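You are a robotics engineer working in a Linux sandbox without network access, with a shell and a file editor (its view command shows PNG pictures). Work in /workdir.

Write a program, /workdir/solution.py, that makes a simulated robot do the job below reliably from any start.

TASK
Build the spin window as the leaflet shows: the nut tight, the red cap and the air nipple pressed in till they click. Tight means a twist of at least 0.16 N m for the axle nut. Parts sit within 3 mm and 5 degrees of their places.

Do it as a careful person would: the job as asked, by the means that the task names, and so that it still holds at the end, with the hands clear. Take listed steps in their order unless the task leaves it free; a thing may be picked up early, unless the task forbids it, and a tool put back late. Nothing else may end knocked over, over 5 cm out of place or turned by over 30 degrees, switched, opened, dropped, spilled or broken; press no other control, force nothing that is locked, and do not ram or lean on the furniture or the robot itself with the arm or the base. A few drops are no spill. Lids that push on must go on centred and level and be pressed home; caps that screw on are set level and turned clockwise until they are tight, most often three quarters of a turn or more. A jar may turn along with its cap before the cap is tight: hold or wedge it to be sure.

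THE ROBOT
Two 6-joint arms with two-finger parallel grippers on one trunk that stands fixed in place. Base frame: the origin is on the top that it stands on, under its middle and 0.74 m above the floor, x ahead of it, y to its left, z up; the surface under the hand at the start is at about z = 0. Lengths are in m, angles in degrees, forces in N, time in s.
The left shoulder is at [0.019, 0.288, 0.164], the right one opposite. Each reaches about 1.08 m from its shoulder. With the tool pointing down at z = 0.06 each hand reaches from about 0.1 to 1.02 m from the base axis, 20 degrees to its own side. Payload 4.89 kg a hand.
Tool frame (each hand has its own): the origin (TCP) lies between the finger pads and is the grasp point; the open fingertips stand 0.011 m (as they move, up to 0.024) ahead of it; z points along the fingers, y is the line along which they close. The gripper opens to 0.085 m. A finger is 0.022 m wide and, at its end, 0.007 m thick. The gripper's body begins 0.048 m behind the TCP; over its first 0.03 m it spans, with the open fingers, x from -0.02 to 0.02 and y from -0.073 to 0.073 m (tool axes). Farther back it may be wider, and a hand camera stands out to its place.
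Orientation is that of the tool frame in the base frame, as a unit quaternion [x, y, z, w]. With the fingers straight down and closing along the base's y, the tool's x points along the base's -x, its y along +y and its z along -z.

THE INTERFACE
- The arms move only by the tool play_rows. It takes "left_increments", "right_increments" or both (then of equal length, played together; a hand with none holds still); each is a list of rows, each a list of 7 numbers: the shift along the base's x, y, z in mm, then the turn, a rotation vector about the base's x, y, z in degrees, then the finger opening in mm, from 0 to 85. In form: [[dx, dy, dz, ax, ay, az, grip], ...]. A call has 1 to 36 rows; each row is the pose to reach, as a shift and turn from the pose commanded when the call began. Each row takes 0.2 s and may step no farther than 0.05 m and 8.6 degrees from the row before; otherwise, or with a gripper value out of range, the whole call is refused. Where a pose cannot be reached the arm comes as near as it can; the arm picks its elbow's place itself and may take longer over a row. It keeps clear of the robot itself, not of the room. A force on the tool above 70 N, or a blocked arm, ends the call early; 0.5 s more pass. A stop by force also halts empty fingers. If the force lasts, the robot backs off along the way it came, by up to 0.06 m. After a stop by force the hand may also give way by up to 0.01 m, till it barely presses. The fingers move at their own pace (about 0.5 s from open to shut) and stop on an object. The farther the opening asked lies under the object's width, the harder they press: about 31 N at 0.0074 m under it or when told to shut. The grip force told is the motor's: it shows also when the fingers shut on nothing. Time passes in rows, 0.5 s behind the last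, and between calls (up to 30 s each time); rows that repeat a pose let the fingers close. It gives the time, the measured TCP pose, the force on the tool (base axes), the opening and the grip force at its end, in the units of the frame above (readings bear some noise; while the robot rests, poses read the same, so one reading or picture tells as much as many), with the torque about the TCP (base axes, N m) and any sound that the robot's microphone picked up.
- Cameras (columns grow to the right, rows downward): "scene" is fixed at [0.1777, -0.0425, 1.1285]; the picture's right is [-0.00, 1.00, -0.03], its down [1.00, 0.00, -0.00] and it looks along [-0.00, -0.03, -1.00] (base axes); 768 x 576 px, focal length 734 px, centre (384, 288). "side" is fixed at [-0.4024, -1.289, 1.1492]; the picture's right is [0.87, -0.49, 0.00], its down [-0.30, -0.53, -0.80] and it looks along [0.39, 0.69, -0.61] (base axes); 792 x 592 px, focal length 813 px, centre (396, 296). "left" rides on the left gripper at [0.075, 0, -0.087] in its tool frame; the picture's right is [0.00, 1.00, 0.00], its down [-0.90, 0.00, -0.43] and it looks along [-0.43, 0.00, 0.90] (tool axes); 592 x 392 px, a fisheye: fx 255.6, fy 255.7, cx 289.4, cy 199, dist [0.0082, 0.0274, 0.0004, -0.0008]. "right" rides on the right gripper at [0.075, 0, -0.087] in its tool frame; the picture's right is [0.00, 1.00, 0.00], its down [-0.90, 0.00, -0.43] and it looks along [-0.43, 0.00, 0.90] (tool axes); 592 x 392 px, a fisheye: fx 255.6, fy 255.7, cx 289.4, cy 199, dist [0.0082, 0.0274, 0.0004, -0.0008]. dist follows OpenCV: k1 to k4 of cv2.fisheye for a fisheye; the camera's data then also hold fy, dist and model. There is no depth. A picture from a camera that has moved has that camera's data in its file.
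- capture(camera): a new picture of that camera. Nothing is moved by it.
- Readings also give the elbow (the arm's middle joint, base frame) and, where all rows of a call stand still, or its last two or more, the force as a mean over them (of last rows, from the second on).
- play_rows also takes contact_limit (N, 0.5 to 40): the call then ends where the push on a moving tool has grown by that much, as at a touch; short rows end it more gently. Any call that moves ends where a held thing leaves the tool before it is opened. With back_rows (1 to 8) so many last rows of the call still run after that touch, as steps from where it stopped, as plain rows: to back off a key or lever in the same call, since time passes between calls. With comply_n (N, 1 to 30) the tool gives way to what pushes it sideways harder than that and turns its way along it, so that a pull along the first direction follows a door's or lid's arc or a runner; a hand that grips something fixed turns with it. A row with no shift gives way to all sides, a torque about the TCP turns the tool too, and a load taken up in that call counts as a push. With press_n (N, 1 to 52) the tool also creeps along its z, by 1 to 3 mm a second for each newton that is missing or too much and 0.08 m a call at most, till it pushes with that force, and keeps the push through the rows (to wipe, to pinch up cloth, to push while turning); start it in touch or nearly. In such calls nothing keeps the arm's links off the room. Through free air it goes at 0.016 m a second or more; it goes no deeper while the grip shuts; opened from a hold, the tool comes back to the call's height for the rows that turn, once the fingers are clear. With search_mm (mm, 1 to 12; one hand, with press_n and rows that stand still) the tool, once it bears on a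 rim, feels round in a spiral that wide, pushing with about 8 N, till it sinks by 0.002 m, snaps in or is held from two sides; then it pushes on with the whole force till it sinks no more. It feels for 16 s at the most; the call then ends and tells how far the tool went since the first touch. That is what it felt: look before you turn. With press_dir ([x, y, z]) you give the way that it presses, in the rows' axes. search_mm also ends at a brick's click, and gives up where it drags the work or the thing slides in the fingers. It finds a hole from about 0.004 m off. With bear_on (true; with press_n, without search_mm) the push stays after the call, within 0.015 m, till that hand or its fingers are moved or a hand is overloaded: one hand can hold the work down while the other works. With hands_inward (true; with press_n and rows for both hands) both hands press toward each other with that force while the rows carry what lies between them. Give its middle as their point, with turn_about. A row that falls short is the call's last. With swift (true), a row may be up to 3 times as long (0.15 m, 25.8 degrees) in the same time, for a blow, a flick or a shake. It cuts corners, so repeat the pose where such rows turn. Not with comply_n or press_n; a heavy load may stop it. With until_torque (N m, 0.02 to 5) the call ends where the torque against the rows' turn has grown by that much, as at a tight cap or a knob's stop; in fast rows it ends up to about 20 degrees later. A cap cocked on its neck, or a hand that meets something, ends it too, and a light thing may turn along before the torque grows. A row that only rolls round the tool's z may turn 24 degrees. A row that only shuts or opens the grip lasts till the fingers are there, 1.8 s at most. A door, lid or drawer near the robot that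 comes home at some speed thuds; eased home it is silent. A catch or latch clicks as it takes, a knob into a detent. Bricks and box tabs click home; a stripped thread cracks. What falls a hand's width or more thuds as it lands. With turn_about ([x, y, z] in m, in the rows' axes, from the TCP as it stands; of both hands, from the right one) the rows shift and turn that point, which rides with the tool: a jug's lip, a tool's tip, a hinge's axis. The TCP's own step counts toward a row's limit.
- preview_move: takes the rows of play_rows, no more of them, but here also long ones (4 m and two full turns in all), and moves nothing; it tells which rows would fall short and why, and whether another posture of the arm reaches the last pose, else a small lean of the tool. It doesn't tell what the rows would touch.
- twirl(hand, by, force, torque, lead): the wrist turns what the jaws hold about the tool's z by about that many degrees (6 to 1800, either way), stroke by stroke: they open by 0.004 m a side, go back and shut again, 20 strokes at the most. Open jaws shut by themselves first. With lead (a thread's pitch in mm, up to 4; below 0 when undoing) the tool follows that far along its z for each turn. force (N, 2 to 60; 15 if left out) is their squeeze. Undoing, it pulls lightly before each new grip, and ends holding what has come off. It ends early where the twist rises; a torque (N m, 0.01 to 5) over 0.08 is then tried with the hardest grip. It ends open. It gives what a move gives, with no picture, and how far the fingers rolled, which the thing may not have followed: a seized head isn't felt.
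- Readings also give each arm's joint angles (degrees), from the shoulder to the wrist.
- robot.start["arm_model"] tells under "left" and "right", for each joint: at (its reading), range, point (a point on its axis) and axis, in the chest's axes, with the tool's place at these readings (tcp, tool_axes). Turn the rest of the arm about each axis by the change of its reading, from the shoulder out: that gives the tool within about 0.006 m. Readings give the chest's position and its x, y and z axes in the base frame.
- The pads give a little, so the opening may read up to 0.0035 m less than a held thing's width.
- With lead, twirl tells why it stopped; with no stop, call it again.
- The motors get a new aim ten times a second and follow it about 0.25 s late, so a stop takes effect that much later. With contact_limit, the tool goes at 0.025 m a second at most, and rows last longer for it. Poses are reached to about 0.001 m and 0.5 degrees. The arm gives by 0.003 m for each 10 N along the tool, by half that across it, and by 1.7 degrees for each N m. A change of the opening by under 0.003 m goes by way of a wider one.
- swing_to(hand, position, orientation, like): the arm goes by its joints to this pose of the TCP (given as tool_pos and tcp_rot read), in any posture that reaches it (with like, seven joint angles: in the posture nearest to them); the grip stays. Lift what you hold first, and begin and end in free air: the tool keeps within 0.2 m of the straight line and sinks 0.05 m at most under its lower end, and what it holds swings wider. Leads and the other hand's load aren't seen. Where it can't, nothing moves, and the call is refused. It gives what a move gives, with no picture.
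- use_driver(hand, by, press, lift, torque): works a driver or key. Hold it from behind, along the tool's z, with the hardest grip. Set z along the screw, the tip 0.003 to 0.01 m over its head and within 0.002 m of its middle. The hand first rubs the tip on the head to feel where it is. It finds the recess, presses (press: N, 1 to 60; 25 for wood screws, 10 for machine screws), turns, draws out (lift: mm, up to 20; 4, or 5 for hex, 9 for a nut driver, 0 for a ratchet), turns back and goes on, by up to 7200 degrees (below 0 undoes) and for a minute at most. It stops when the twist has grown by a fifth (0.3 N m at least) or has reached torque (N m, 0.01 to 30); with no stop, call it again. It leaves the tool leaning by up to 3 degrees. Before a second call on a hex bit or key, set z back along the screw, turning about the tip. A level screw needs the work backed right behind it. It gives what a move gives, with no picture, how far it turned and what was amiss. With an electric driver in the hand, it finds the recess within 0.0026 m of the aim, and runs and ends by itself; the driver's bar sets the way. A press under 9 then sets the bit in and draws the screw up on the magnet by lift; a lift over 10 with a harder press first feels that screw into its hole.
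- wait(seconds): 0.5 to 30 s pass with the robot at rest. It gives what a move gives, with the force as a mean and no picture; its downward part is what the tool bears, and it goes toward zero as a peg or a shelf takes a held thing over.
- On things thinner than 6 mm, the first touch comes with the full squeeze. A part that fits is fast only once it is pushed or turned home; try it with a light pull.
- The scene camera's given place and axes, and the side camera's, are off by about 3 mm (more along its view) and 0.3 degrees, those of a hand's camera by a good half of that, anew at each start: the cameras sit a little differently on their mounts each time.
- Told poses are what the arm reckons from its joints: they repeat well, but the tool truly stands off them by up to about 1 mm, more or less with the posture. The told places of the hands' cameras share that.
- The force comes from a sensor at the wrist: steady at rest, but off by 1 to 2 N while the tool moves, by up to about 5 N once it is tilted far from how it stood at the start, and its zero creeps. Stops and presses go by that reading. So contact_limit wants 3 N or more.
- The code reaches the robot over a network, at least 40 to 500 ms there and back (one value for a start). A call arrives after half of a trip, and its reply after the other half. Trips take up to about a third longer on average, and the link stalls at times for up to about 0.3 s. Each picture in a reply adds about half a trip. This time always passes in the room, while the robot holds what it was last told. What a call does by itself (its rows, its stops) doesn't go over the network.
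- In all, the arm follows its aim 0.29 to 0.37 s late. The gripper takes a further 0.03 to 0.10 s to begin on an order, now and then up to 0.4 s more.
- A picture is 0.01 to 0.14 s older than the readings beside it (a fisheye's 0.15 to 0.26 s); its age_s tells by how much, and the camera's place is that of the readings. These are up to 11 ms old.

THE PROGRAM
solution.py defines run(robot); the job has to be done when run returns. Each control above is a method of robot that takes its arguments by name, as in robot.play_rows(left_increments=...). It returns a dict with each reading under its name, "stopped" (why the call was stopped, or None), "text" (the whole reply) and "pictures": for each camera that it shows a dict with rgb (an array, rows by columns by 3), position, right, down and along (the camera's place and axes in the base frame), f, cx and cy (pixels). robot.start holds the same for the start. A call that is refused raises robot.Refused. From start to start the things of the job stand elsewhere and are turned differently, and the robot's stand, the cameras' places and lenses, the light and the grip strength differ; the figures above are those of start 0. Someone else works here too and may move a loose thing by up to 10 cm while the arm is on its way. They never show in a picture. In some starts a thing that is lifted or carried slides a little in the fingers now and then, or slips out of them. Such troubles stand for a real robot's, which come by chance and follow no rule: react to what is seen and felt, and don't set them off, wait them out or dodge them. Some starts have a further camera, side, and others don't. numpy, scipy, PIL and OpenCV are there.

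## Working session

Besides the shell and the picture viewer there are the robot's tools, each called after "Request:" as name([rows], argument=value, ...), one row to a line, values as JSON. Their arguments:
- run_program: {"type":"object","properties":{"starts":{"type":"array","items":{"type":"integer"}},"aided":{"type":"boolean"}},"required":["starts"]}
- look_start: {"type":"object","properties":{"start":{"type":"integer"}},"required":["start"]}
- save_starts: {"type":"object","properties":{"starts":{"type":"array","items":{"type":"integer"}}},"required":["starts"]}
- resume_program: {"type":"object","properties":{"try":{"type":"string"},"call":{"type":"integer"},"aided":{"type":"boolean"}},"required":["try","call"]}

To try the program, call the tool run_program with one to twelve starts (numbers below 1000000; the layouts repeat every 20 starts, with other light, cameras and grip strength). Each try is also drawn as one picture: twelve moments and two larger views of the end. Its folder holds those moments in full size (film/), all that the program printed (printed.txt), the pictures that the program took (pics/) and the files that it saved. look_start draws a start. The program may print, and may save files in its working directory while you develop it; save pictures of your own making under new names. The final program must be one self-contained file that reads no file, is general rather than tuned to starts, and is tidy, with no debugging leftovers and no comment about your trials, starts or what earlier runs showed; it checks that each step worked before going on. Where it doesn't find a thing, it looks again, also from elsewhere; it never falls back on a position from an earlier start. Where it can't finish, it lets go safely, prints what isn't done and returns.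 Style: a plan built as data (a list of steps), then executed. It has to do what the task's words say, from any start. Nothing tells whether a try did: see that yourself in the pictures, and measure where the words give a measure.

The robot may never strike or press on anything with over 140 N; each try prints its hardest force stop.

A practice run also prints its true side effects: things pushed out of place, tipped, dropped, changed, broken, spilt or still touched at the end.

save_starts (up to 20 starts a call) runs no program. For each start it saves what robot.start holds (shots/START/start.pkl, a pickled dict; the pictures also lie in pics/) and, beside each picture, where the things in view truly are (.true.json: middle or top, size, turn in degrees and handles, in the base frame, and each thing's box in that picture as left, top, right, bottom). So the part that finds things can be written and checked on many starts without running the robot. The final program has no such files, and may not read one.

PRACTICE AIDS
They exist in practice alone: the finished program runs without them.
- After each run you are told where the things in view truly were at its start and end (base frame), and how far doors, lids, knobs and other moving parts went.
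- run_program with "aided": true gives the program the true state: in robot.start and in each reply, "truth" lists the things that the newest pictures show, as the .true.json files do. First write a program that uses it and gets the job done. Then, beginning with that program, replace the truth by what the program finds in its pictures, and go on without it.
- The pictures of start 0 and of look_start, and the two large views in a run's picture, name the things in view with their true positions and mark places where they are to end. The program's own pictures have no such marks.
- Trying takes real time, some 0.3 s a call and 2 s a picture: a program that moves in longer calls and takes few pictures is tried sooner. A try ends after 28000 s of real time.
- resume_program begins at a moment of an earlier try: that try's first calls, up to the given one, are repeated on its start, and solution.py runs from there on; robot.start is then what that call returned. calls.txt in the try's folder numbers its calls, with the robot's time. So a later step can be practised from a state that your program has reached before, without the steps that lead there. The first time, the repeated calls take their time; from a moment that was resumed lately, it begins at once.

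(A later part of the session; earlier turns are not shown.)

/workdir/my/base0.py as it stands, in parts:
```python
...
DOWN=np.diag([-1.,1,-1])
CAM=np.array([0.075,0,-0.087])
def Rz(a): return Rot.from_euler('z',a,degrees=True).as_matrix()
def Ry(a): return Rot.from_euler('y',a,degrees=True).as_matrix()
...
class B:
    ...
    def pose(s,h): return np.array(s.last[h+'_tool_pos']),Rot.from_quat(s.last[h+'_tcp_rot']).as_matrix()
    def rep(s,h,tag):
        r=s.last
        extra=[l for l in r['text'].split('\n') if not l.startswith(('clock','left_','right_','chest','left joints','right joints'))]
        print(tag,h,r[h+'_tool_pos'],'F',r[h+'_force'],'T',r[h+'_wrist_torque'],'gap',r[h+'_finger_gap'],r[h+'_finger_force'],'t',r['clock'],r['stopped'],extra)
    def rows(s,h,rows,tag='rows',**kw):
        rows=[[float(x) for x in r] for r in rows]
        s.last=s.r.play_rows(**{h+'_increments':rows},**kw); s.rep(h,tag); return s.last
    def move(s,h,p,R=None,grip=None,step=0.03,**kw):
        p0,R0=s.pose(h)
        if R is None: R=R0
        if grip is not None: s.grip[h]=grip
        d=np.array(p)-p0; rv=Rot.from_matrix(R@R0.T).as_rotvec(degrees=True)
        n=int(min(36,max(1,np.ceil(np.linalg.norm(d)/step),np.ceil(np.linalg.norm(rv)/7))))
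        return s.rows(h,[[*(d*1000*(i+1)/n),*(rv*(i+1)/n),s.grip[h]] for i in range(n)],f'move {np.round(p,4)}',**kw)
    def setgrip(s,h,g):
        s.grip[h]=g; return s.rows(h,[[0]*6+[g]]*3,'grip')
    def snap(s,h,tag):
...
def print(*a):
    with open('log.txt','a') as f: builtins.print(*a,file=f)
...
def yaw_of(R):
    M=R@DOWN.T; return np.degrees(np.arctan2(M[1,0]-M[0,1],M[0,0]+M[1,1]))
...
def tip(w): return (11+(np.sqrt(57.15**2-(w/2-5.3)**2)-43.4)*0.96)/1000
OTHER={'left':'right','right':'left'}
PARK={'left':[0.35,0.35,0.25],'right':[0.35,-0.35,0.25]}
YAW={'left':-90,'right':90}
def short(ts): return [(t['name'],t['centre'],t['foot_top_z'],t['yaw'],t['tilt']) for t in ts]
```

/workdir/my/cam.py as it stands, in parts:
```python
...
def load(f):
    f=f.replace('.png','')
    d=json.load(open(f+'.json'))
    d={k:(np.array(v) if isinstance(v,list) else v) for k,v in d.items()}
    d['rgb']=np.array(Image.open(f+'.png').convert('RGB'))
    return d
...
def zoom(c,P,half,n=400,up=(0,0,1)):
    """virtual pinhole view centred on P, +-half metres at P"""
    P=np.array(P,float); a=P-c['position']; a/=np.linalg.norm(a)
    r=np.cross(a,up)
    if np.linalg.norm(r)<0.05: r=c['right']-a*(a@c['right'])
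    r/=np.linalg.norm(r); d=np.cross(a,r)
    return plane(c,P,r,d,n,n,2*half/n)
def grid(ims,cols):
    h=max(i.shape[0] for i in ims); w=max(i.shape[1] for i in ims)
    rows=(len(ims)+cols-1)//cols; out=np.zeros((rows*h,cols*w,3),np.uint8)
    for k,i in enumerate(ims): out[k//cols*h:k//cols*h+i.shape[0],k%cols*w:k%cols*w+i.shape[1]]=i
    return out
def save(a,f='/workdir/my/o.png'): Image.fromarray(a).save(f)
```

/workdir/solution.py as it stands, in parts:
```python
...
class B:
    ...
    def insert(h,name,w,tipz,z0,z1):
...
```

```bash
cd /workdir; d=$(ls -d runs/* | tail -1); grep -v '^move.*None \[\]' $d/log.txt | cut -c1-420
```

```text
move [0.35  0.35  0.005] left [0.3504, 0.3497, 0.0109] F [0.3, 0.4, 0.3] T [-0.09, 0.0, -0.01] gap 0.0851 0.2 t 15.3 stopped in row 28 (left hand): the force on the tool changed by as much as was asked; the commanded pose now lies on the row's line, as far along as the tool got ["stopped in row 28 (left hand): the force on the tool changed by as much as was asked; the commanded pose now lies on the row's line, as far
touch left [0.3504, 0.3497, 0.011] F [0.0, 0.3, -0.1] T [-0.06, -0.01, -0.01] gap 0.0851 0.2 t 16.3 None []
move [0.35  0.35  0.005] left [0.3497, 0.3501, 0.0192] F [-0.1, 0.0, 0.9] T [0.0, -0.05, -0.02] gap 0.0605 0.1 t 22.2 stopped in row 19 (left hand): the force on the tool changed by as much as was asked; the commanded pose now lies on the row's line, as far along as the tool got ["stopped in row 19 (left hand): the force on the tool changed by as much as was asked; the commanded pose now lies on the row's line, as fa
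touch left [0.3497, 0.3501, 0.0192] F [0.0, 0.1, 0.1] T [0.0, -0.04, -0.02] gap 0.0605 0.0 t 23.3 None []
move [0.35  0.35  0.005] left [0.3506, 0.3498, 0.022] F [0.3, 0.6, 0.4] T [-0.08, 0.0, 0.01] gap 0.0451 0.1 t 27.9 stopped in row 15 (left hand): the force on the tool changed by as much as was asked; the commanded pose now lies on the row's line, as far along as the tool got ["stopped in row 15 (left hand): the force on the tool changed by as much as was asked; the commanded pose now lies on the row's line, as far a
touch left [0.3506, 0.3498, 0.0221] F [0.2, 0.1, 0.2] T [-0.02, -0.01, 0.0] gap 0.0451 0.1 t 29.0 None []
move [0.35  0.35  0.005] left [0.3495, 0.3503, 0.024] F [0.2, 0.0, 0.5] T [-0.01, 0.03, 0.01] gap 0.0285 0.0 t 33.9 stopped in row 14 (left hand): the force on the tool changed by as much as was asked; the commanded pose now lies on the row's line, as far along as the tool got ["stopped in row 14 (left hand): the force on the tool changed by as much as was asked; the commanded pose now lies on the row's line, as far 
touch left [0.3495, 0.3503, 0.024] F [0.3, 0.2, 0.0] T [-0.05, 0.04, 0.0] gap 0.0285 0.0 t 34.9 None []
move [0.35  0.35  0.005] left [0.35, 0.3498, 0.0243] F [0.4, 0.6, 0.3] T [-0.07, 0.03, 0.01] gap 0.0048 0.0 t 39.6 stopped in row 13 (left hand): the force on the tool changed by as much as was asked; the commanded pose now lies on the row's line, as far along as the tool got ["stopped in row 13 (left hand): the force on the tool changed by as much as was asked; the commanded pose now lies on the row's line, as far a
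touch left [0.3499, 0.3497, 0.0243] F [0.0, 0.3, 0.1] T [-0.03, 0.01, 0.01] gap 0.0048 0.1 t 40.7 None []
===== motor stator
grip left [0.3944, 0.1959, 0.0392] F [0.1, 2.6, 10.2] T [-0.06, -0.09, -0.02] gap 0.0445 30.1 t 51.0 None []
move [ 0.3354 -0.084   0.0325] left [0.3358, -0.0842, 0.0434] F [-0.3, -0.5, 0.8] T [-0.06, -0.11, -0.02] gap 0.0445 30.6 t 78.9 stopped in row 11 (left hand): the force on the tool changed by as much as was asked; the commanded pose now lies on the row's line, as far along as the tool got ["stopped in row 11 (left hand): the force on the tool changed by as much as was asked; the commanded pose now lies on the row's 
wait left [0.3358, -0.0841, 0.0434] F [0.0, -0.3, -0.1] T [-0.05, -0.04, -0.02] gap 0.0445 30.4 t 80.0 None []
search left [0.3355, -0.0832, 0.0433] F [0.2, -1.2, 0.5] T [-0.04, -0.03, -0.01] gap 0.0445 30.5 t 84.6 stopped in row 5 (left hand): it sank and bears again, or is held from two sides; the commanded pose is now the measured one ['the left tool went since the first touch: [-0.0002, 0.001, -0.0002]', 'stopped in row 5 (left hand): it sank and bears again, or is held from two sides; the commanded pose is now the measur
[('window housing', [0.334, -0.104, 0.036], [0.0, 0.072], -94.0, 0), ('motor stator', [0.335, -0.084, 0.019], [0.012, 0.026], -105.0, 0)]
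grip left [0.3355, -0.0832, 0.0432] F [0.1, 0.0, -0.4] T [-0.02, 0.01, -0.01] gap 0.0509 0.0 t 87.4 None []
grip left [0.3352, -0.0842, 0.1299] F [0.0, 0.7, -0.9] T [-0.11, -0.01, -0.02] gap 0.0848 0.1 t 90.2 None []
[('window housing', [0.334, -0.104, 0.036], [0.0, 0.072], -94.0, 0), ('motor stator', [0.335, -0.084, 0.019], [0.012, 0.026], -105.0, 0)]
===== ball bearing
grip left [0.2883, 0.0774, 0.0388] F [0.4, -0.3, -0.5] T [0.01, 0.04, -0.01] gap 0.028 29.8 t 99.3 None []
move [ 0.3354 -0.084   0.0446] left [0.3358, -0.0849, 0.0783] F [0.9, -1.4, -1.1] T [-0.06, -0.04, -0.05] gap 0.028 30.6 t 109.5 stopped in row 11 (left hand): the force on the tool changed by as much as was asked; the commanded pose now lies on the row's line, as far along as the tool got ["stopped in row 11 (left hand): the force on the tool changed by as much as was asked; the commanded pose now lies on the row's 
wait left [0.3357, -0.0849, 0.0787] F [0.2, -0.8, -0.9] T [-0.03, -0.01, -0.02] gap 0.028 30.0 t 110.6 None []
search left [0.336, -0.0851, 0.0516] F [-1.2, 0.4, 0.9] T [-0.03, 0.05, -0.01] gap 0.0275 30.6 t 121.8 stopped in row 5 (left hand): it sank and bears again, or is held from two sides; the commanded pose is now the measured one ['the left tool went since the first touch: [0.0003, -0.0005, -0.0012]', 'stopped in row 5 (left hand): it sank and bears again, or is held from two sides; the commanded pose is now the measur
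[('window housing', [0.334, -0.104, 0.036], [0.0, 0.072], -94.0, 0), ('ball bearing', [0.336, -0.084, 0.032], [0.028, 0.036], -96.0, 0), ('ball bearing', [0.292, 0.141, 0.018], [0.014, 0.022], -94.0, 0)]
grip left [0.336, -0.085, 0.0516] F [0.0, 0.1, -0.1] T [-0.05, -0.03, -0.01] gap 0.0328 0.2 t 124.6 None []
grip left [0.3356, -0.0845, 0.13] F [0.2, 0.1, -0.4] T [-0.04, 0.0, -0.03] gap 0.0851 0.1 t 127.9 None []
[('window housing', [0.334, -0.104, 0.036], [0.0, 0.072], -94.0, 0), ('ball bearing', [0.336, -0.084, 0.032], [0.028, 0.036], -96.0, 0), ('ball bearing', [0.292, 0.141, 0.018], [0.014, 0.022], -94.0, 0)]
===== bearing spacer
grip left [0.3585, 0.0739, 0.0402] F [-0.2, 0.1, 0.1] T [-0.03, -0.07, 0.02] gap 0.0179 21.1 t 136.5 None []
move [ 0.3354 -0.084   0.0461] left [0.336, -0.0845, 0.0613] F [0.0, 0.5, 0.1] T [-0.09, -0.02, -0.03] gap 0.0179 20.4 t 164.9 stopped in row 17 (left hand): the force on the tool changed by as much as was asked; the commanded pose now lies on the row's line, as far along as the tool got ["stopped in row 17 (left hand): the force on the tool changed by as much as was asked; the commanded pose now lies on the row's li
wait left [0.3359, -0.0845, 0.0615] F [0.2, 0.2, -0.2] T [-0.03, 0.0, -0.03] gap 0.0179 20.7 t 165.9 None []
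search left [0.3355, -0.0836, 0.0602] F [0.2, -1.5, 0.3] T [-0.06, -0.03, -0.02] gap 0.0176 20.1 t 173.1 stopped in row 5 (left hand): it sank and bears again, or is held from two sides; the commanded pose is now the measured one ['the left tool went since the first touch: [-0.0001, 0.001, -0.0009]', 'stopped in row 5 (left hand): it sank and bears again, or is held from two sides; the commanded pose is now the measu
[('window housing', [0.334, -0.104, 0.036], [0.0, 0.072], -94.0, 0), ('bearing spacer', [0.335, -0.084, 0.042], [0.036, 0.048], -98.0, 0)]
grip left [0.3355, -0.0836, 0.0602] F [0.3, 0.2, -0.1] T [-0.04, 0.02, -0.03] gap 0.0227 0.1 t 175.8 None []
grip left [0.3356, -0.0836, 0.1302] F [-0.3, -0.5, -1.1] T [0.06, -0.05, -0.03] gap 0.0848 0.0 t 178.8 None []
[('window housing', [0.334, -0.104, 0.036], [0.0, 0.072], -94.0, 0), ('bearing spacer', [0.335, -0.084, 0.042], [0.036, 0.048], -98.0, 0)]
===== ball bearing
grip left [0.291, 0.1405, 0.0387] F [0.0, 0.1, -0.4] T [-0.03, -0.02, -0.03] gap 0.028 30.4 t 188.0 None []
move [ 0.3354 -0.084   0.0446] left [0.336, -0.0849, 0.0785] F [0.4, -2.0, -1.6] T [-0.08, -0.04, 0.0] gap 0.028 30.3 t 198.6 stopped in row 11 (left hand): the force on the tool changed by as much as was asked; the commanded pose now lies on the row's line, as far along as the tool got ["stopped in row 11 (left hand): the force on the tool changed by as much as was asked; the commanded pose now lies on the row's lin
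wait left [0.3354, -0.0843, 0.0792] F [1.8, -1.2, 0.6] T [-0.05, -0.1, 0.01] gap 0.028 30.3 t 199.7 None []
search left [0.336, -0.0855, 0.0716] F [0.1, -0.4, 0.8] T [0.01, -0.02, -0.02] gap 0.0275 29.6 t 206.8 stopped in row 5 (left hand): it sank and bears again, or is held from two sides; the commanded pose is now the measured one ['the left tool went since the first touch: [0.0001, -0.0007, -0.0009]', 'stopped in row 5 (left hand): it sank and bears again, or is held from two sides; the commanded pose is now the measur
[('window housing', [0.334, -0.104, 0.036], [0.0, 0.072], -94.0, 0), ('ball bearing', [0.335, -0.084, 0.032], [0.028, 0.036], -96.0, 0), ('ball bearing', [0.336, -0.084, 0.052], [0.048, 0.056], -97.0, 1)]
grip left [0.3361, -0.0853, 0.0715] F [-0.1, -0.2, -0.1] T [0.02, -0.03, -0.02] gap 0.0328 0.1 t 209.6 None []
grip left [0.3353, -0.0839, 0.1304] F [0.4, 0.1, -0.8] T [-0.01, 0.06, -0.03] gap 0.0851 0.0 t 212.4 None []
[('window housing', [0.334, -0.104, 0.036], [0.0, 0.072], -94.0, 0), ('ball bearing', [0.335, -0.084, 0.032], [0.028, 0.036], -96.0, 0), ('ball bearing', [0.336, -0.084, 0.052], [0.048, 0.056], -97.0, 0)]
===== rotor
grip left [0.1396, 0.1404, 0.0518] F [0.2, 0.4, 0.1] T [-0.06, -0.02, -0.02] gap 0.0419 30.1 t 221.9 None []
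move [ 0.3354 -0.084   0.0571] left [0.3352, -0.0837, 0.0654] F [0.1, -0.1, 0.8] T [0.0, -0.01, -0.01] gap 0.0419 30.4 t 252.4 stopped in row 25 (left hand): the force on the tool changed by as much as was asked; the commanded pose now lies on the row's line, as far along as the tool got ["stopped in row 25 (left hand): the force on the tool changed by as much as was asked; the commanded pose now lies on the row's li
wait left [0.3352, -0.0836, 0.0654] F [0.1, 0.0, 0.3] T [-0.02, -0.02, -0.01] gap 0.0419 30.0 t 253.5 None []
search left [0.3364, -0.0843, 0.0652] F [-1.2, 0.3, 0.3] T [0.01, -0.04, -0.04] gap 0.0419 30.6 t 259.1 stopped in row 5 (left hand): it sank and bears again, or is held from two sides; the commanded pose is now the measured one ['the left tool went since the first touch: [0.0014, -0.0004, 0.0]', 'stopped in row 5 (left hand): it sank and bears again, or is held from two sides; the commanded pose is now the measured 
[('window housing', [0.334, -0.104, 0.036], [0.0, 0.072], -94.0, 0), ('rotor', [0.336, -0.085, 0.041], [0.013, 0.068], -59.0, 1)]
grip left [0.3364, -0.0843, 0.0652] F [0.3, 0.1, -0.3] T [0.0, 0.02, -0.01] gap 0.0472 0.0 t 261.7 None []
grip left [0.3358, -0.0839, 0.1302] F [0.0, 0.0, 0.0] T [-0.01, -0.02, -0.05] gap 0.0851 0.1 t 264.6 None []
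[('window housing', [0.334, -0.104, 0.036], [0.0, 0.072], -94.0, 0), ('rotor', [0.336, -0.085, 0.04], [0.013, 0.068], -59.0, 0)]
===== glass disc
grip right [0.3881, -0.2933, 0.0431] F [0.2, -0.7, 0.5] T [0.09, 0.03, 0.0] gap 0.044 30.6 t 276.9 None []
move [ 0.3354 -0.084   0.0688] right [0.3357, -0.0842, 0.0876] F [0.5, -0.8, 0.0] T [0.12, 0.05, 0.01] gap 0.044 30.6 t 304.7 stopped in row 9 (right hand): the force on the tool changed by as much as was asked; the commanded pose now lies on the row's line, as far along as the tool got ["stopped in row 9 (right hand): the force on the tool changed by as much as was asked; the commanded pose now lies on the row's lin
wait right [0.3357, -0.0842, 0.0876] F [0.3, -1.0, -0.4] T [0.14, 0.02, 0.0] gap 0.044 30.8 t 305.8 None []
search right [0.3317, -0.0854, 0.0876] F [2.6, 0.8, -0.5] T [0.04, 0.0, 0.0] gap 0.044 30.5 t 320.4 stopped in row 5 (right hand): it sank and bears again, or is held from two sides; the commanded pose is now the measured one ['the right tool went since the first touch: [-0.004, -0.0015, 0.0]', 'stopped in row 5 (right hand): it sank and bears again, or is held from two sides; the commanded pose is now the measured o
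[('window housing', [0.334, -0.104, 0.036], [0.0, 0.072], -94.0, 0), ('glass disc', [0.333, -0.085, 0.066], [0.056, 0.077], -90.0, 3)]
grip right [0.3317, -0.0854, 0.0876] F [0.0, -0.3, -0.4] T [0.05, -0.02, 0.0] gap 0.0496 0.1 t 323.4 None []
grip right [0.3347, -0.0845, 0.1303] F [0.5, -0.3, -0.8] T [0.04, 0.04, 0.0] gap 0.0851 0.1 t 326.1 None []
[('window housing', [0.334, -0.104, 0.036], [0.0, 0.072], -94.0, 0), ('glass disc', [0.334, -0.084, 0.066], [0.058, 0.074], -90.0, 0)]
real 597.7453763484955
```

```bash
cd /workdir && python3 -c "
import sys; sys.path.insert(0,'my')
from cam import *
fs=sorted(glob.glob('runs/006_start3/v*show*.png'))
hs=[0.04,0.04,0.025,0.025,0.05,0.05,0.07,0.07]
save(grid([zoom(load(f),[0.33,0,0.22],h) for f,h in zip(fs,hs)],4))
fs=sorted(glob.glob('runs/006_start3/v*over*.png'))
save(grid([cv2.resize(load(f)['rgb'][110:330,150:430],None,fx=1.9,fy=1.9,interpolation=cv2.INTER_CUBIC) for f in fs],3),'my/o2.png')
"
```

```text
(no output)
```

View /workdir/my/o.png

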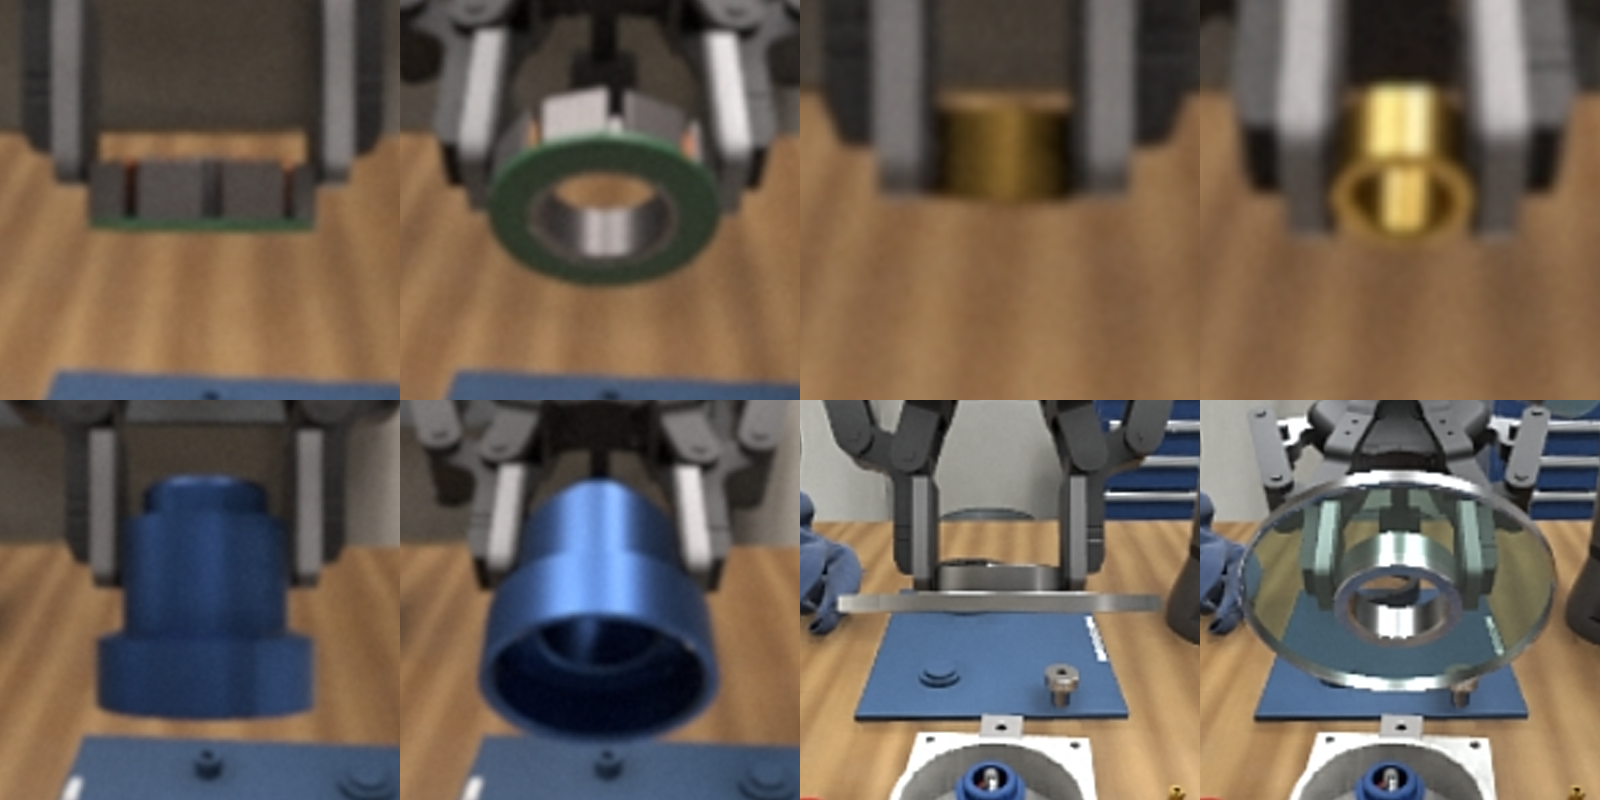

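View /workdir/my/o2.png

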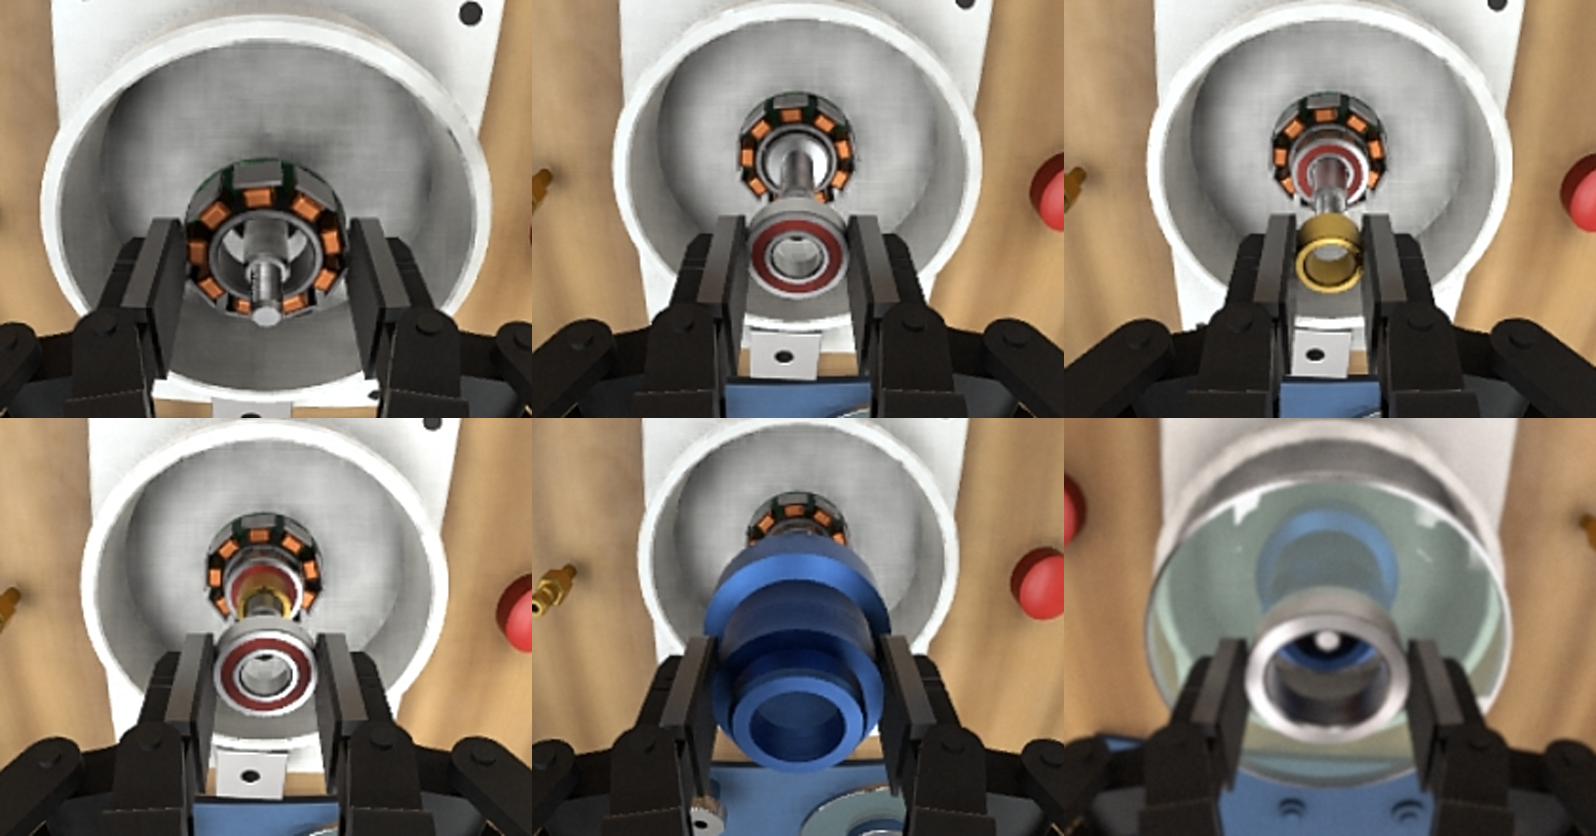

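```bash
cd /workdir && sed -i "s/print(tag,h,r\[h+'_tool_pos'\]\(.*\),r\['stopped'\],extra)/print(tag,h,r[h+'_tool_pos']\1,[e.split('; the commanded')[0] for e in extra])/" my/base0.py && cat my/base0.py > solution.py; cat >> solution.py <<'E'
def run(robot):
    b=B(robot); t0=time.time()
    T={'axle nut':([0.276,-0.249,0.008]),'hub cap':[0.463,-0.108,0],'guard ring':[0.371,-0.496,0.008],'air nipple':[0.217,-0.102,0]}
    hc=np.array([0.334,-0.104,0]); hy=-94
    ax=hc+Rz(hy)@[-0.020,0,0]
    def pick(h,name,w,tipz,off=(0,0,0)):
        c=np.array(T[name])+off; z=c[2]+tipz+tip(w)
        print('=====',name)
        b.move(h,[c[0],c[1],0.15],Rz(YAW[h])@DOWN,grip=min(85,w+16))
        b.move(h,[c[0],c[1],z+0.02]); b.move(h,[c[0],c[1],z],step=0.01)
        b.snap(h,'pre'+name.split()[-1]); b.setgrip(h,max(0,w-8)); b.snap(h,'grip'+name.split()[-1])
        b.move(h,[c[0],c[1],0.2])
        return c,z
    def putback(h,c,z,w):
        b.move(h,[c[0],c[1],0.15]);b.move(h,[c[0],c[1],z+0.01]); b.move(h,[c[0],c[1],z-0.003],step=0.002,contact_limit=3); b.setgrip(h,w+10); b.move(h,[c[0],c[1],0.15])
    def show(h,name,dist=0.16):
        o=OTHER[h]; P=np.array([0.33,0,0.22])
        b.move(h,P); b.snap(h,'held'+name.split()[-1])
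        Ro=Rz(YAW[o])@Ry(-40)@DOWN; al=Ro@np.array([-0.43,0,0.903])
        for k,tilt in enumerate((25,65)):
            R=Rz(YAW[h])@Ry(-tilt)@DOWN
            b.move(h,P-R[:,2]*0.025,R)
            if k==0: b.move(o,P-al*dist-Ro@CAM,Ro,grip=85)
            b.snap(o,'show'+name.split()[-1])
        b.move(o,PARK[o],Rz(YAW[o])@DOWN); b.move(h,P,Rz(YAW[h])@DOWN)
    h='right'
    for name,w,tipz,off in [('hub cap',36,0.003,(0,0,0)),('air nipple',14,0.017,(0,0,0)),('guard ring',14,0.003,(0.06,0,0))]:
        c,z=pick(h,name,w,tipz,off); show(h,name,0.22 if name=='guard ring' else 0.155); putback(h,c,z,w)
    name='axle nut'; w=30; tipz=0.021
    pick(h,name,w,tipz); show(h,name)
    o=tipz+tip(w)
    b.move(h,[ax[0],ax[1],0.085+o],Rz(170)@DOWN); b.move(h,[ax[0],ax[1],0.078+o]); b.snap(h,'overnut')
    b.move(h,[ax[0],ax[1],0.05+o],step=0.002,contact_limit=4)
    b.last=robot.wait(seconds=0.5); b.rep(h,'wait')
    r=b.snap(h,'innut'); print(short(t for t in r['truth'] if t['name'] in (name,'window housing')))
    b.rows(h,[[0]*6+[b.grip[h]]]*5,'press',press_n=4)
    for k in range(3):
        b.rows(h,[[0,0,0,0,0,-10*(i+1),b.grip[h]] for i in range(9)],'turn',press_n=4,until_torque=0.3)
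        r=b.snap(h,'innut'); print(short(t for t in r['truth'] if t['name'] in (name,'window housing')))
    print('real',time.time()-t0)
E
```

```text
(no output)
```

Request:
resume_program(try="runs/006_start3", call=205, aided=true)

```text
start 3: the program ran to its end; ended at 499 s after 117 calls; force stops 0; side effects: sw nut is still touched; picture: runs/007_start3/film.png
truly, at the start (base frame, m): window housing middle [0.334, -0.104, 0.036], turned -94.0 degrees; motor stator middle [0.393, 0.196, 0.015], turned -104.0 degrees; ball bearing middle [0.288, 0.078, 0.018], turned -93.0 degrees; bearing spacer middle [0.358, 0.074, 0.02], turned -93.0 degrees; ball bearing middle [0.291, 0.141, 0.018], turned -93.0 degrees; rotor middle [0.139, 0.14, 0.027], turned -59.0 degrees; glass disc middle [0.388, -0.293, 0.022], turned -89.0 degrees; guard ring middle [0.371, -0.496, 0.02], turned -96.0 degrees; axle nut middle [0.276, -0.249, 0.024], turned -108.0 degrees; hub cap middle [0.463, -0.108, 0.009], turned 135.0 degrees; air nipple middle [0.217, -0.102, 0.021], turned 23.0 degrees; blue t-shirt middle [0.619, -0.493, 0.044], its own corners (two of the hem, then the upper outer ends) [[0.618, -0.37, 0.002], [0.626, -0.512, 0.001], [0.523, -0.391, 0.001], [0.676, -0.421, 0.001]], the middle of its top edge [0.585, -0.629, 0.005], 13% lying open; leaflet middle [0.638, -0.068, 0.133], turned -94.0 degrees; glass board middle [0.339, -0.371, 0.01], turned -89.0 degrees; grey t-shirt middle [0.614, 0.302, 0.054], its own corners (two of the hem, then the upper outer ends) [[0.585, 0.214, 0.002], [0.603, 0.262, 0.001], [0.675, 0.199, 0.017], [0.657, 0.23, 0.005]], the middle of its top edge [0.619, 0.332, 0.098], 10% lying open; motor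 board middle [0.361, 0.134, 0.011], turned -93.0 degrees
truly, at the end (base frame, m): window housing middle [0.334, -0.104, 0.036], turned -94.0 degrees; motor stator middle [0.335, -0.084, 0.019], turned -105.0 degrees; ball bearing middle [0.336, -0.084, 0.032], turned -94.0 degrees; bearing spacer middle [0.336, -0.084, 0.042], turned -96.0 degrees; ball bearing middle [0.336, -0.084, 0.052], turned -91.0 degrees; rotor middle [0.335, -0.085, 0.04], turned -60.0 degrees; glass disc middle [0.334, -0.085, 0.066], turned -90.0 degrees; guard ring middle [0.372, -0.496, 0.02], turned -98.0 degrees; axle nut middle [0.335, -0.084, 0.079], turned 63.0 degrees; hub cap middle [0.463, -0.109, 0.009], turned 135.0 degrees; air nipple middle [0.217, -0.101, 0.021], turned 32.0 degrees; motor board middle [0.361, 0.134, 0.011], turned -94.0 degrees; leaflet middle [0.638, -0.068, 0.133], turned -94.0 degrees; glass board middle [0.339, -0.371, 0.01], turned -89.0 degrees; grey t-shirt middle [0.614, 0.302, 0.054], its own corners (two of the hem, then the upper outer ends) [[0.585, 0.214, 0.002], [0.603, 0.262, 0.001], [0.675, 0.199, 0.017], [0.657, 0.23, 0.005]], the middle of its top edge [0.619, 0.332, 0.098], 10% lying open
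```

```bash
cd /workdir; d=$(ls -d runs/* | tail -1); grep -v '^move.* \[\]' $d/log.txt | cut -c1-330; python3 -c "
import sys; sys.path.insert(0,'my')
from cam import *
fs=sorted(glob.glob('$d/v*show*.png'))
hs=[0.03,0.03,0.03,0.03,0.08,0.08,0.035,0.035]
ims=[zoom(load(f),[0.33-0.06*('ring' in f),0,0.22],h) for f,h in zip(fs,hs)]
fs=sorted(glob.glob('$d/v*grip*.png'))
ims+=[cv2.resize(load(f)['rgb'][180:330,215:365] if 'ring' not in f else load(f)['rgb'][60:392,230:562],(400,400),interpolation=cv2.INTER_CUBIC) for f in fs]
save(grid(ims,4))
"
```

```text
===== hub cap
grip right [0.4629, -0.1075, 0.0258] F [-0.5, 0.3, -0.7] T [-0.05, -0.1, 0.0] gap 0.0352 30.4 t 335.2 []
move [ 0.463  -0.108   0.0228] right [0.4631, -0.1088, 0.0262] F [0.0, -0.3, 0.0] T [0.06, -0.02, 0.0] gap 0.0352 30.4 t 362.1 ['stopped in row 7 (right hand): the force on the tool changed by as much as was asked']
grip right [0.4631, -0.1088, 0.0262] F [-0.2, -0.2, -0.6] T [0.03, -0.05, 0.0] gap 0.0464 0.0 t 363.6 []
===== air nipple
grip right [0.2169, -0.1022, 0.0414] F [0.0, -0.6, 0.6] T [0.09, -0.05, 0.01] gap 0.0144 19.5 t 373.2 []
move [ 0.217  -0.102   0.0382] right [0.2172, -0.1015, 0.0418] F [0.8, -1.2, 0.6] T [0.21, 0.06, 0.0] gap 0.0141 19.2 t 399.7 ['stopped in row 7 (right hand): the force on the tool changed by as much as was asked']
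grip right [0.2172, -0.1015, 0.0418] F [0.4, -1.0, 0.1] T [0.15, 0.04, 0.01] gap 0.024 0.0 t 401.2 []
===== guard ring
grip right [0.4307, -0.4962, 0.0355] F [0.1, -0.9, 0.0] T [0.13, -0.04, 0.02] gap 0.0128 30.6 t 412.1 []
move [ 0.431  -0.496   0.0322] right [0.4314, -0.4962, 0.0378] F [0.1, -1.4, 0.5] T [0.18, -0.09, 0.0] gap 0.0125 31.0 t 442.2 ['stopped in row 6 (right hand): the force on the tool changed by as much as was asked']
grip right [0.4314, -0.4962, 0.0378] F [0.2, -0.8, 0.2] T [0.11, 0.03, 0.01] gap 0.024 0.0 t 443.7 []
===== axle nut
grip right [0.2757, -0.2491, 0.0526] F [0.4, -1.2, 0.5] T [0.17, 0.05, 0.02] gap 0.0291 29.9 t 454.3 []
move [ 0.3354 -0.084   0.0944] right [0.3351, -0.0844, 0.1085] F [0.7, -0.9, 0.0] T [0.17, 0.07, 0.0] gap 0.0291 30.1 t 483.6 ['stopped in row 10 (right hand): the force on the tool changed by as much as was asked']
wait right [0.3351, -0.0844, 0.1085] F [0.9, -0.8, 0.1] T [0.14, 0.11, -0.01] gap 0.0291 30.5 t 484.6 []
[('window housing', [0.334, -0.104, 0.036], [0.0, 0.072], -94.0, 0), ('axle nut', [0.335, -0.084, 0.08], [0.064, 0.095], -27.0, 0)]
press right [0.3351, -0.0844, 0.1085] F [0.1, -1.4, 2.6] T [0.15, 0.09, -0.03] gap 0.0291 29.8 t 487.7 []
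turn right [0.3353, -0.0843, 0.1082] F [-0.2, -1.6, 3.3] T [0.18, 0.02, 0.04] gap 0.0291 30.2 t 490.2 []
[('window housing', [0.334, -0.104, 0.036], [0.0, 0.072], -94.0, 0), ('axle nut', [0.335, -0.084, 0.079], [0.064, 0.095], -117.0, 0)]
turn right [0.3356, -0.0845, 0.1077] F [-0.9, -1.1, 3.1] T [0.07, -0.08, 0.05] gap 0.0291 30.4 t 494.0 []
[('window housing', [0.334, -0.104, 0.036], [0.0, 0.072], -94.0, 0), ('axle nut', [0.335, -0.084, 0.079], [0.063, 0.095], 153.0, 0)]
turn right [0.3354, -0.0846, 0.1073] F [0.4, -1.5, 3.2] T [0.14, 0.09, 0.04] gap 0.0291 30.1 t 497.8 []
[('window housing', [0.334, -0.104, 0.036], [0.0, 0.072], -94.0, 0), ('axle nut', [0.335, -0.084, 0.079], [0.063, 0.094], 63.0, 0)]
real 321.66257309913635
```

View /workdir/my/o.png

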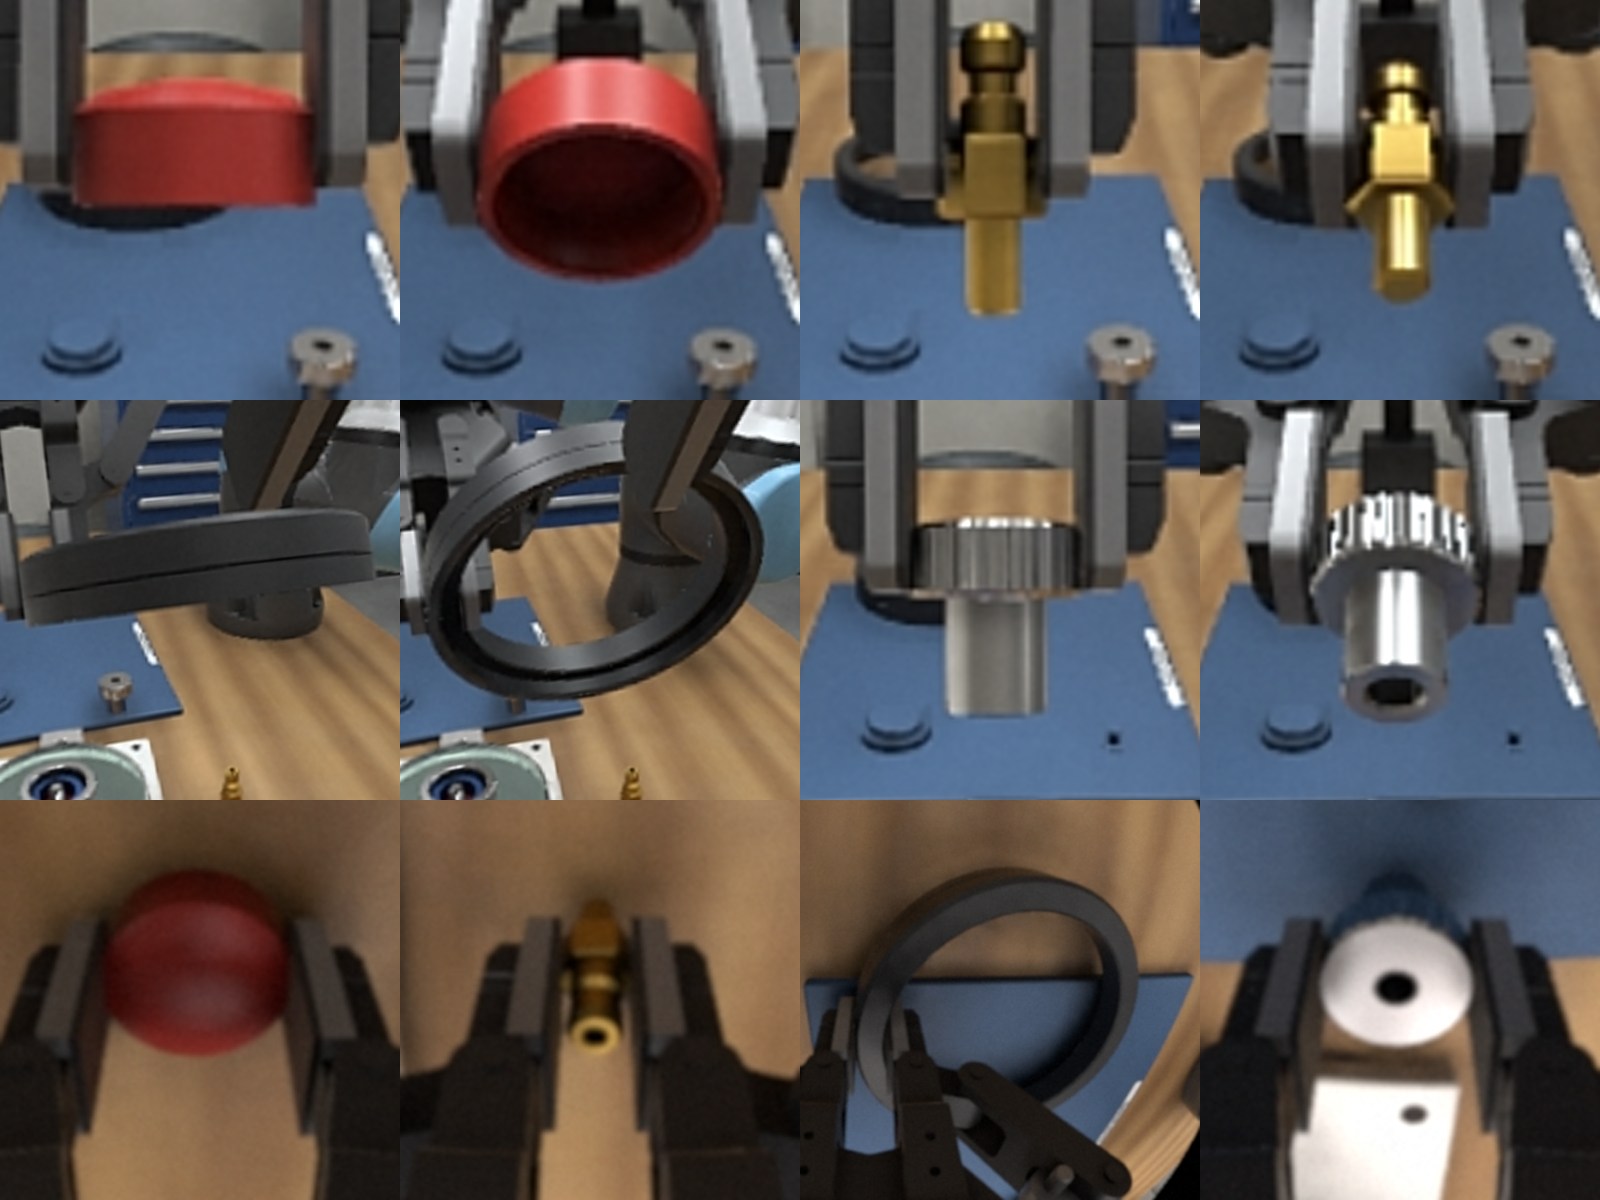

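```bash
cd /workdir && head -2 runs/007_start3/calls.txt; tail -2 runs/007_start3/calls.txt; cat my/base0.py > solution.py; cat >> solution.py <<'E'
def run(robot):
    b=B(robot); t0=time.time()
    T={'hub cap':[0.463,-0.109,0],'guard ring':[0.372,-0.496,0.008],'air nipple':[0.217,-0.101,0]}
    hc=np.array([0.334,-0.104,0]); hy=-94
    ax=hc+Rz(hy)@[-0.020,0,0]; port=hc+Rz(hy)@[0.074,0,0]
    def pick(h,name,w,tipz,off=(0,0,0),yaw=90):
        c=np.array(T[name])+off; z=c[2]+tipz+tip(w)
        print('=====',name)
        b.move(h,[c[0],c[1],0.15],Rz(yaw)@DOWN,grip=min(85,w+16))
        b.move(h,[c[0],c[1],z+0.02]); b.move(h,[c[0],c[1],z],step=0.01)
        b.snap(h,'pre'+name.split()[-1]); b.setgrip(h,max(0,w-8)); b.snap(h,'grip'+name.split()[-1])
        b.move(h,[c[0],c[1],0.15])
        return tipz+tip(w)
    def tell(name,tag):
        r=b.snap(h,tag+name.split()[-1]); print(short(t for t in r['truth'] if t['name'] in (name,'window housing')),time.time()-t0)
    h='right'; name='axle nut'
    for k in range(4):
        b.last=robot.twirl(hand=h,by=900,force=20,torque=0.25,lead=1.5); b.rep(h,'twirl'); st=b.last['stopped']; print('stopped:',st,[k for k in b.last if not k.startswith(('left_','right_'))])
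        tell(name,'tw')
        if st: break
    b.setgrip(h,20); b.last=robot.wait(seconds=1); b.rep(h,'wait')
    for k in range(4):
        b.rows(h,[[0,0,0,0,0,-1*(i+1),b.grip[h]] for i in range(3)],'turn'); b.last=robot.wait(seconds=1); b.rep(h,'wait'); print(yaw_of(b.pose(h)[1]))
        tell(name,'tw')
    b.setgrip(h,45); b.move(h,[ax[0],ax[1],0.15]); tell(name,'done')
    name='hub cap'; w=36; o=pick(h,name,w,0.004)
    b.move(h,[ax[0],ax[1],0.15]); b.move(h,[ax[0],ax[1],0.094+o]); tell(name,'over')
    b.move(h,[ax[0],ax[1],0.068+o],step=0.002,contact_limit=4); tell(name,'in')
    for f in (6,12,20,30):
        b.rows(h,[[0]*6+[b.grip[h]]]*3,f'press{f}',press_n=f); tell(name,'in')
    b.setgrip(h,w+8); b.move(h,[ax[0],ax[1],0.14]); tell(name,'done')
    b.setgrip(h,0); b.move(h,[ax[0],ax[1],0.10],step=0.003,contact_limit=4)
    for f in (20,40):
        b.rows(h,[[0]*6+[b.grip[h]]]*3,f'press{f}',press_n=f); tell(name,'in')
    b.move(h,[ax[0],ax[1],0.15])
    name='guard ring'; w=12; o=pick(h,name,w,0.014,(0.0595,0,0)); tell(name,'held')
    b.move(h,[ax[0]+0.0595,ax[1],0.15]); b.move(h,[ax[0]+0.0595,ax[1],0.075+o]); tell(name,'over')
    b.move(h,[ax[0]+0.0595,ax[1],0.03+o],step=0.002,contact_limit=4); tell(name,'in')
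    b.rows(h,[[0]*6+[b.grip[h]]]*3,f'press',press_n=5); tell(name,'in')
    b.setgrip(h,w+6); b.move(h,[ax[0]+0.0595,ax[1],0.15]); tell(name,'done')
    name='air nipple'; w=14; o=pick(h,name,w,0.018,yaw=92)
    b.move(h,[port[0],port[1],0.15]); b.move(h,[port[0],port[1],0.038+o]); tell(name,'over')
    b.move(h,[port[0],port[1],0.012+o],step=0.002,contact_limit=4); tell(name,'in')
    if b.pose(h)[0][2]-o>0.029:
        b.rows(h,[[0]*6+[b.grip[h]]]*3,'search',press_n=8,search_mm=3); tell(name,'in')
    for f in (6,12,20,30):
        b.rows(h,[[0]*6+[b.grip[h]]]*3,f'press{f}',press_n=f); tell(name,'in')
    b.setgrip(h,w+8); b.move(h,[port[0],port[1],0.14]); tell(name,'done')
    b.move(h,[ax[0],ax[1],0.14],grip=85); tell(name,'done')
    print('real',time.time()-t0)
E
```

```text
1 3.5 s play_rows
2 6.9 s play_rows
321 498.9 s wait
322 498.9 s capture
```

Request:
resume_program(try="runs/007_start3", call=322, aided=true)

```text
start 3: the program ran to its end; ended at 789 s after 132 calls; force stops 0; side effects: none; picture: runs/008_start3/film.png
truly, at the start (base frame, m): window housing middle [0.334, -0.104, 0.036], turned -94.0 degrees; motor stator middle [0.393, 0.196, 0.015], turned -104.0 degrees; ball bearing middle [0.288, 0.078, 0.018], turned -93.0 degrees; bearing spacer middle [0.358, 0.074, 0.02], turned -93.0 degrees; ball bearing middle [0.291, 0.141, 0.018], turned -93.0 degrees; rotor middle [0.139, 0.14, 0.027], turned -59.0 degrees; glass disc middle [0.388, -0.293, 0.022], turned -89.0 degrees; guard ring middle [0.371, -0.496, 0.02], turned -96.0 degrees; axle nut middle [0.276, -0.249, 0.024], turned -108.0 degrees; hub cap middle [0.463, -0.108, 0.009], turned 135.0 degrees; air nipple middle [0.217, -0.102, 0.021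], turned 23.0 degrees; blue t-shirt middle [0.619, -0.493, 0.044], its own corners (two of the hem, then the upper outer ends) [[0.618, -0.37, 0.002], [0.626, -0.512, 0.001], [0.523, -0.391, 0.001], [0.676, -0.421, 0.001]], the middle of its top edge [0.585, -0.629, 0.005], 13% lying open; leaflet middle [0.638, -0.068, 0.133], turned -94.0 degrees; glass board middle [0.339, -0.371, 0.01], turned -89.0 degrees; grey t-shirt middle [0.614, 0.302, 0.054], its own corners (two of the hem, then the upper outer ends) [[0.585, 0.214, 0.002], [0.603, 0.262, 0.001], [0.675, 0.199, 0.017], [0.657, 0.23, 0.005]], the middle of its top edge [0.619, 0.332, 0.098], 10% lying open; motor board middle [0.361, 0.134, 0.011], turned -93.0 degrees
truly, at the end (base frame, m): window housing middle [0.333, -0.104, 0.036], turned -93.0 degrees; rotor middle [0.334, -0.084, 0.04], turned -60.0 degrees; glass disc middle [0.334, -0.084, 0.066], turned -90.0 degrees; guard ring middle [0.334, -0.084, 0.054], turned -97.0 degrees; axle nut middle [0.334, -0.084, 0.072], turned -27.0 degrees; hub cap middle [0.334, -0.084, 0.086], turned 135.0 degrees; air nipple middle [0.329, -0.178, 0.041], turned 31.0 degrees; motor board middle [0.361, 0.134, 0.011], turned -94.0 degrees; leaflet middle [0.638, -0.068, 0.133], turned -94.0 degrees; glass board middle [0.339, -0.371, 0.01], turned -89.0 degrees; grey t-shirt middle [0.614, 0.302, 0.054], its own corners (two of the hem, then the upper outer ends) [[0.585, 0.214, 0.002], [0.603, 0.262, 0.001], [0.675, 0.199, 0.017], [0.657, 0.23, 0.005]], the middle of its top edge [0.619, 0.332, 0.098], 10% lying open
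```

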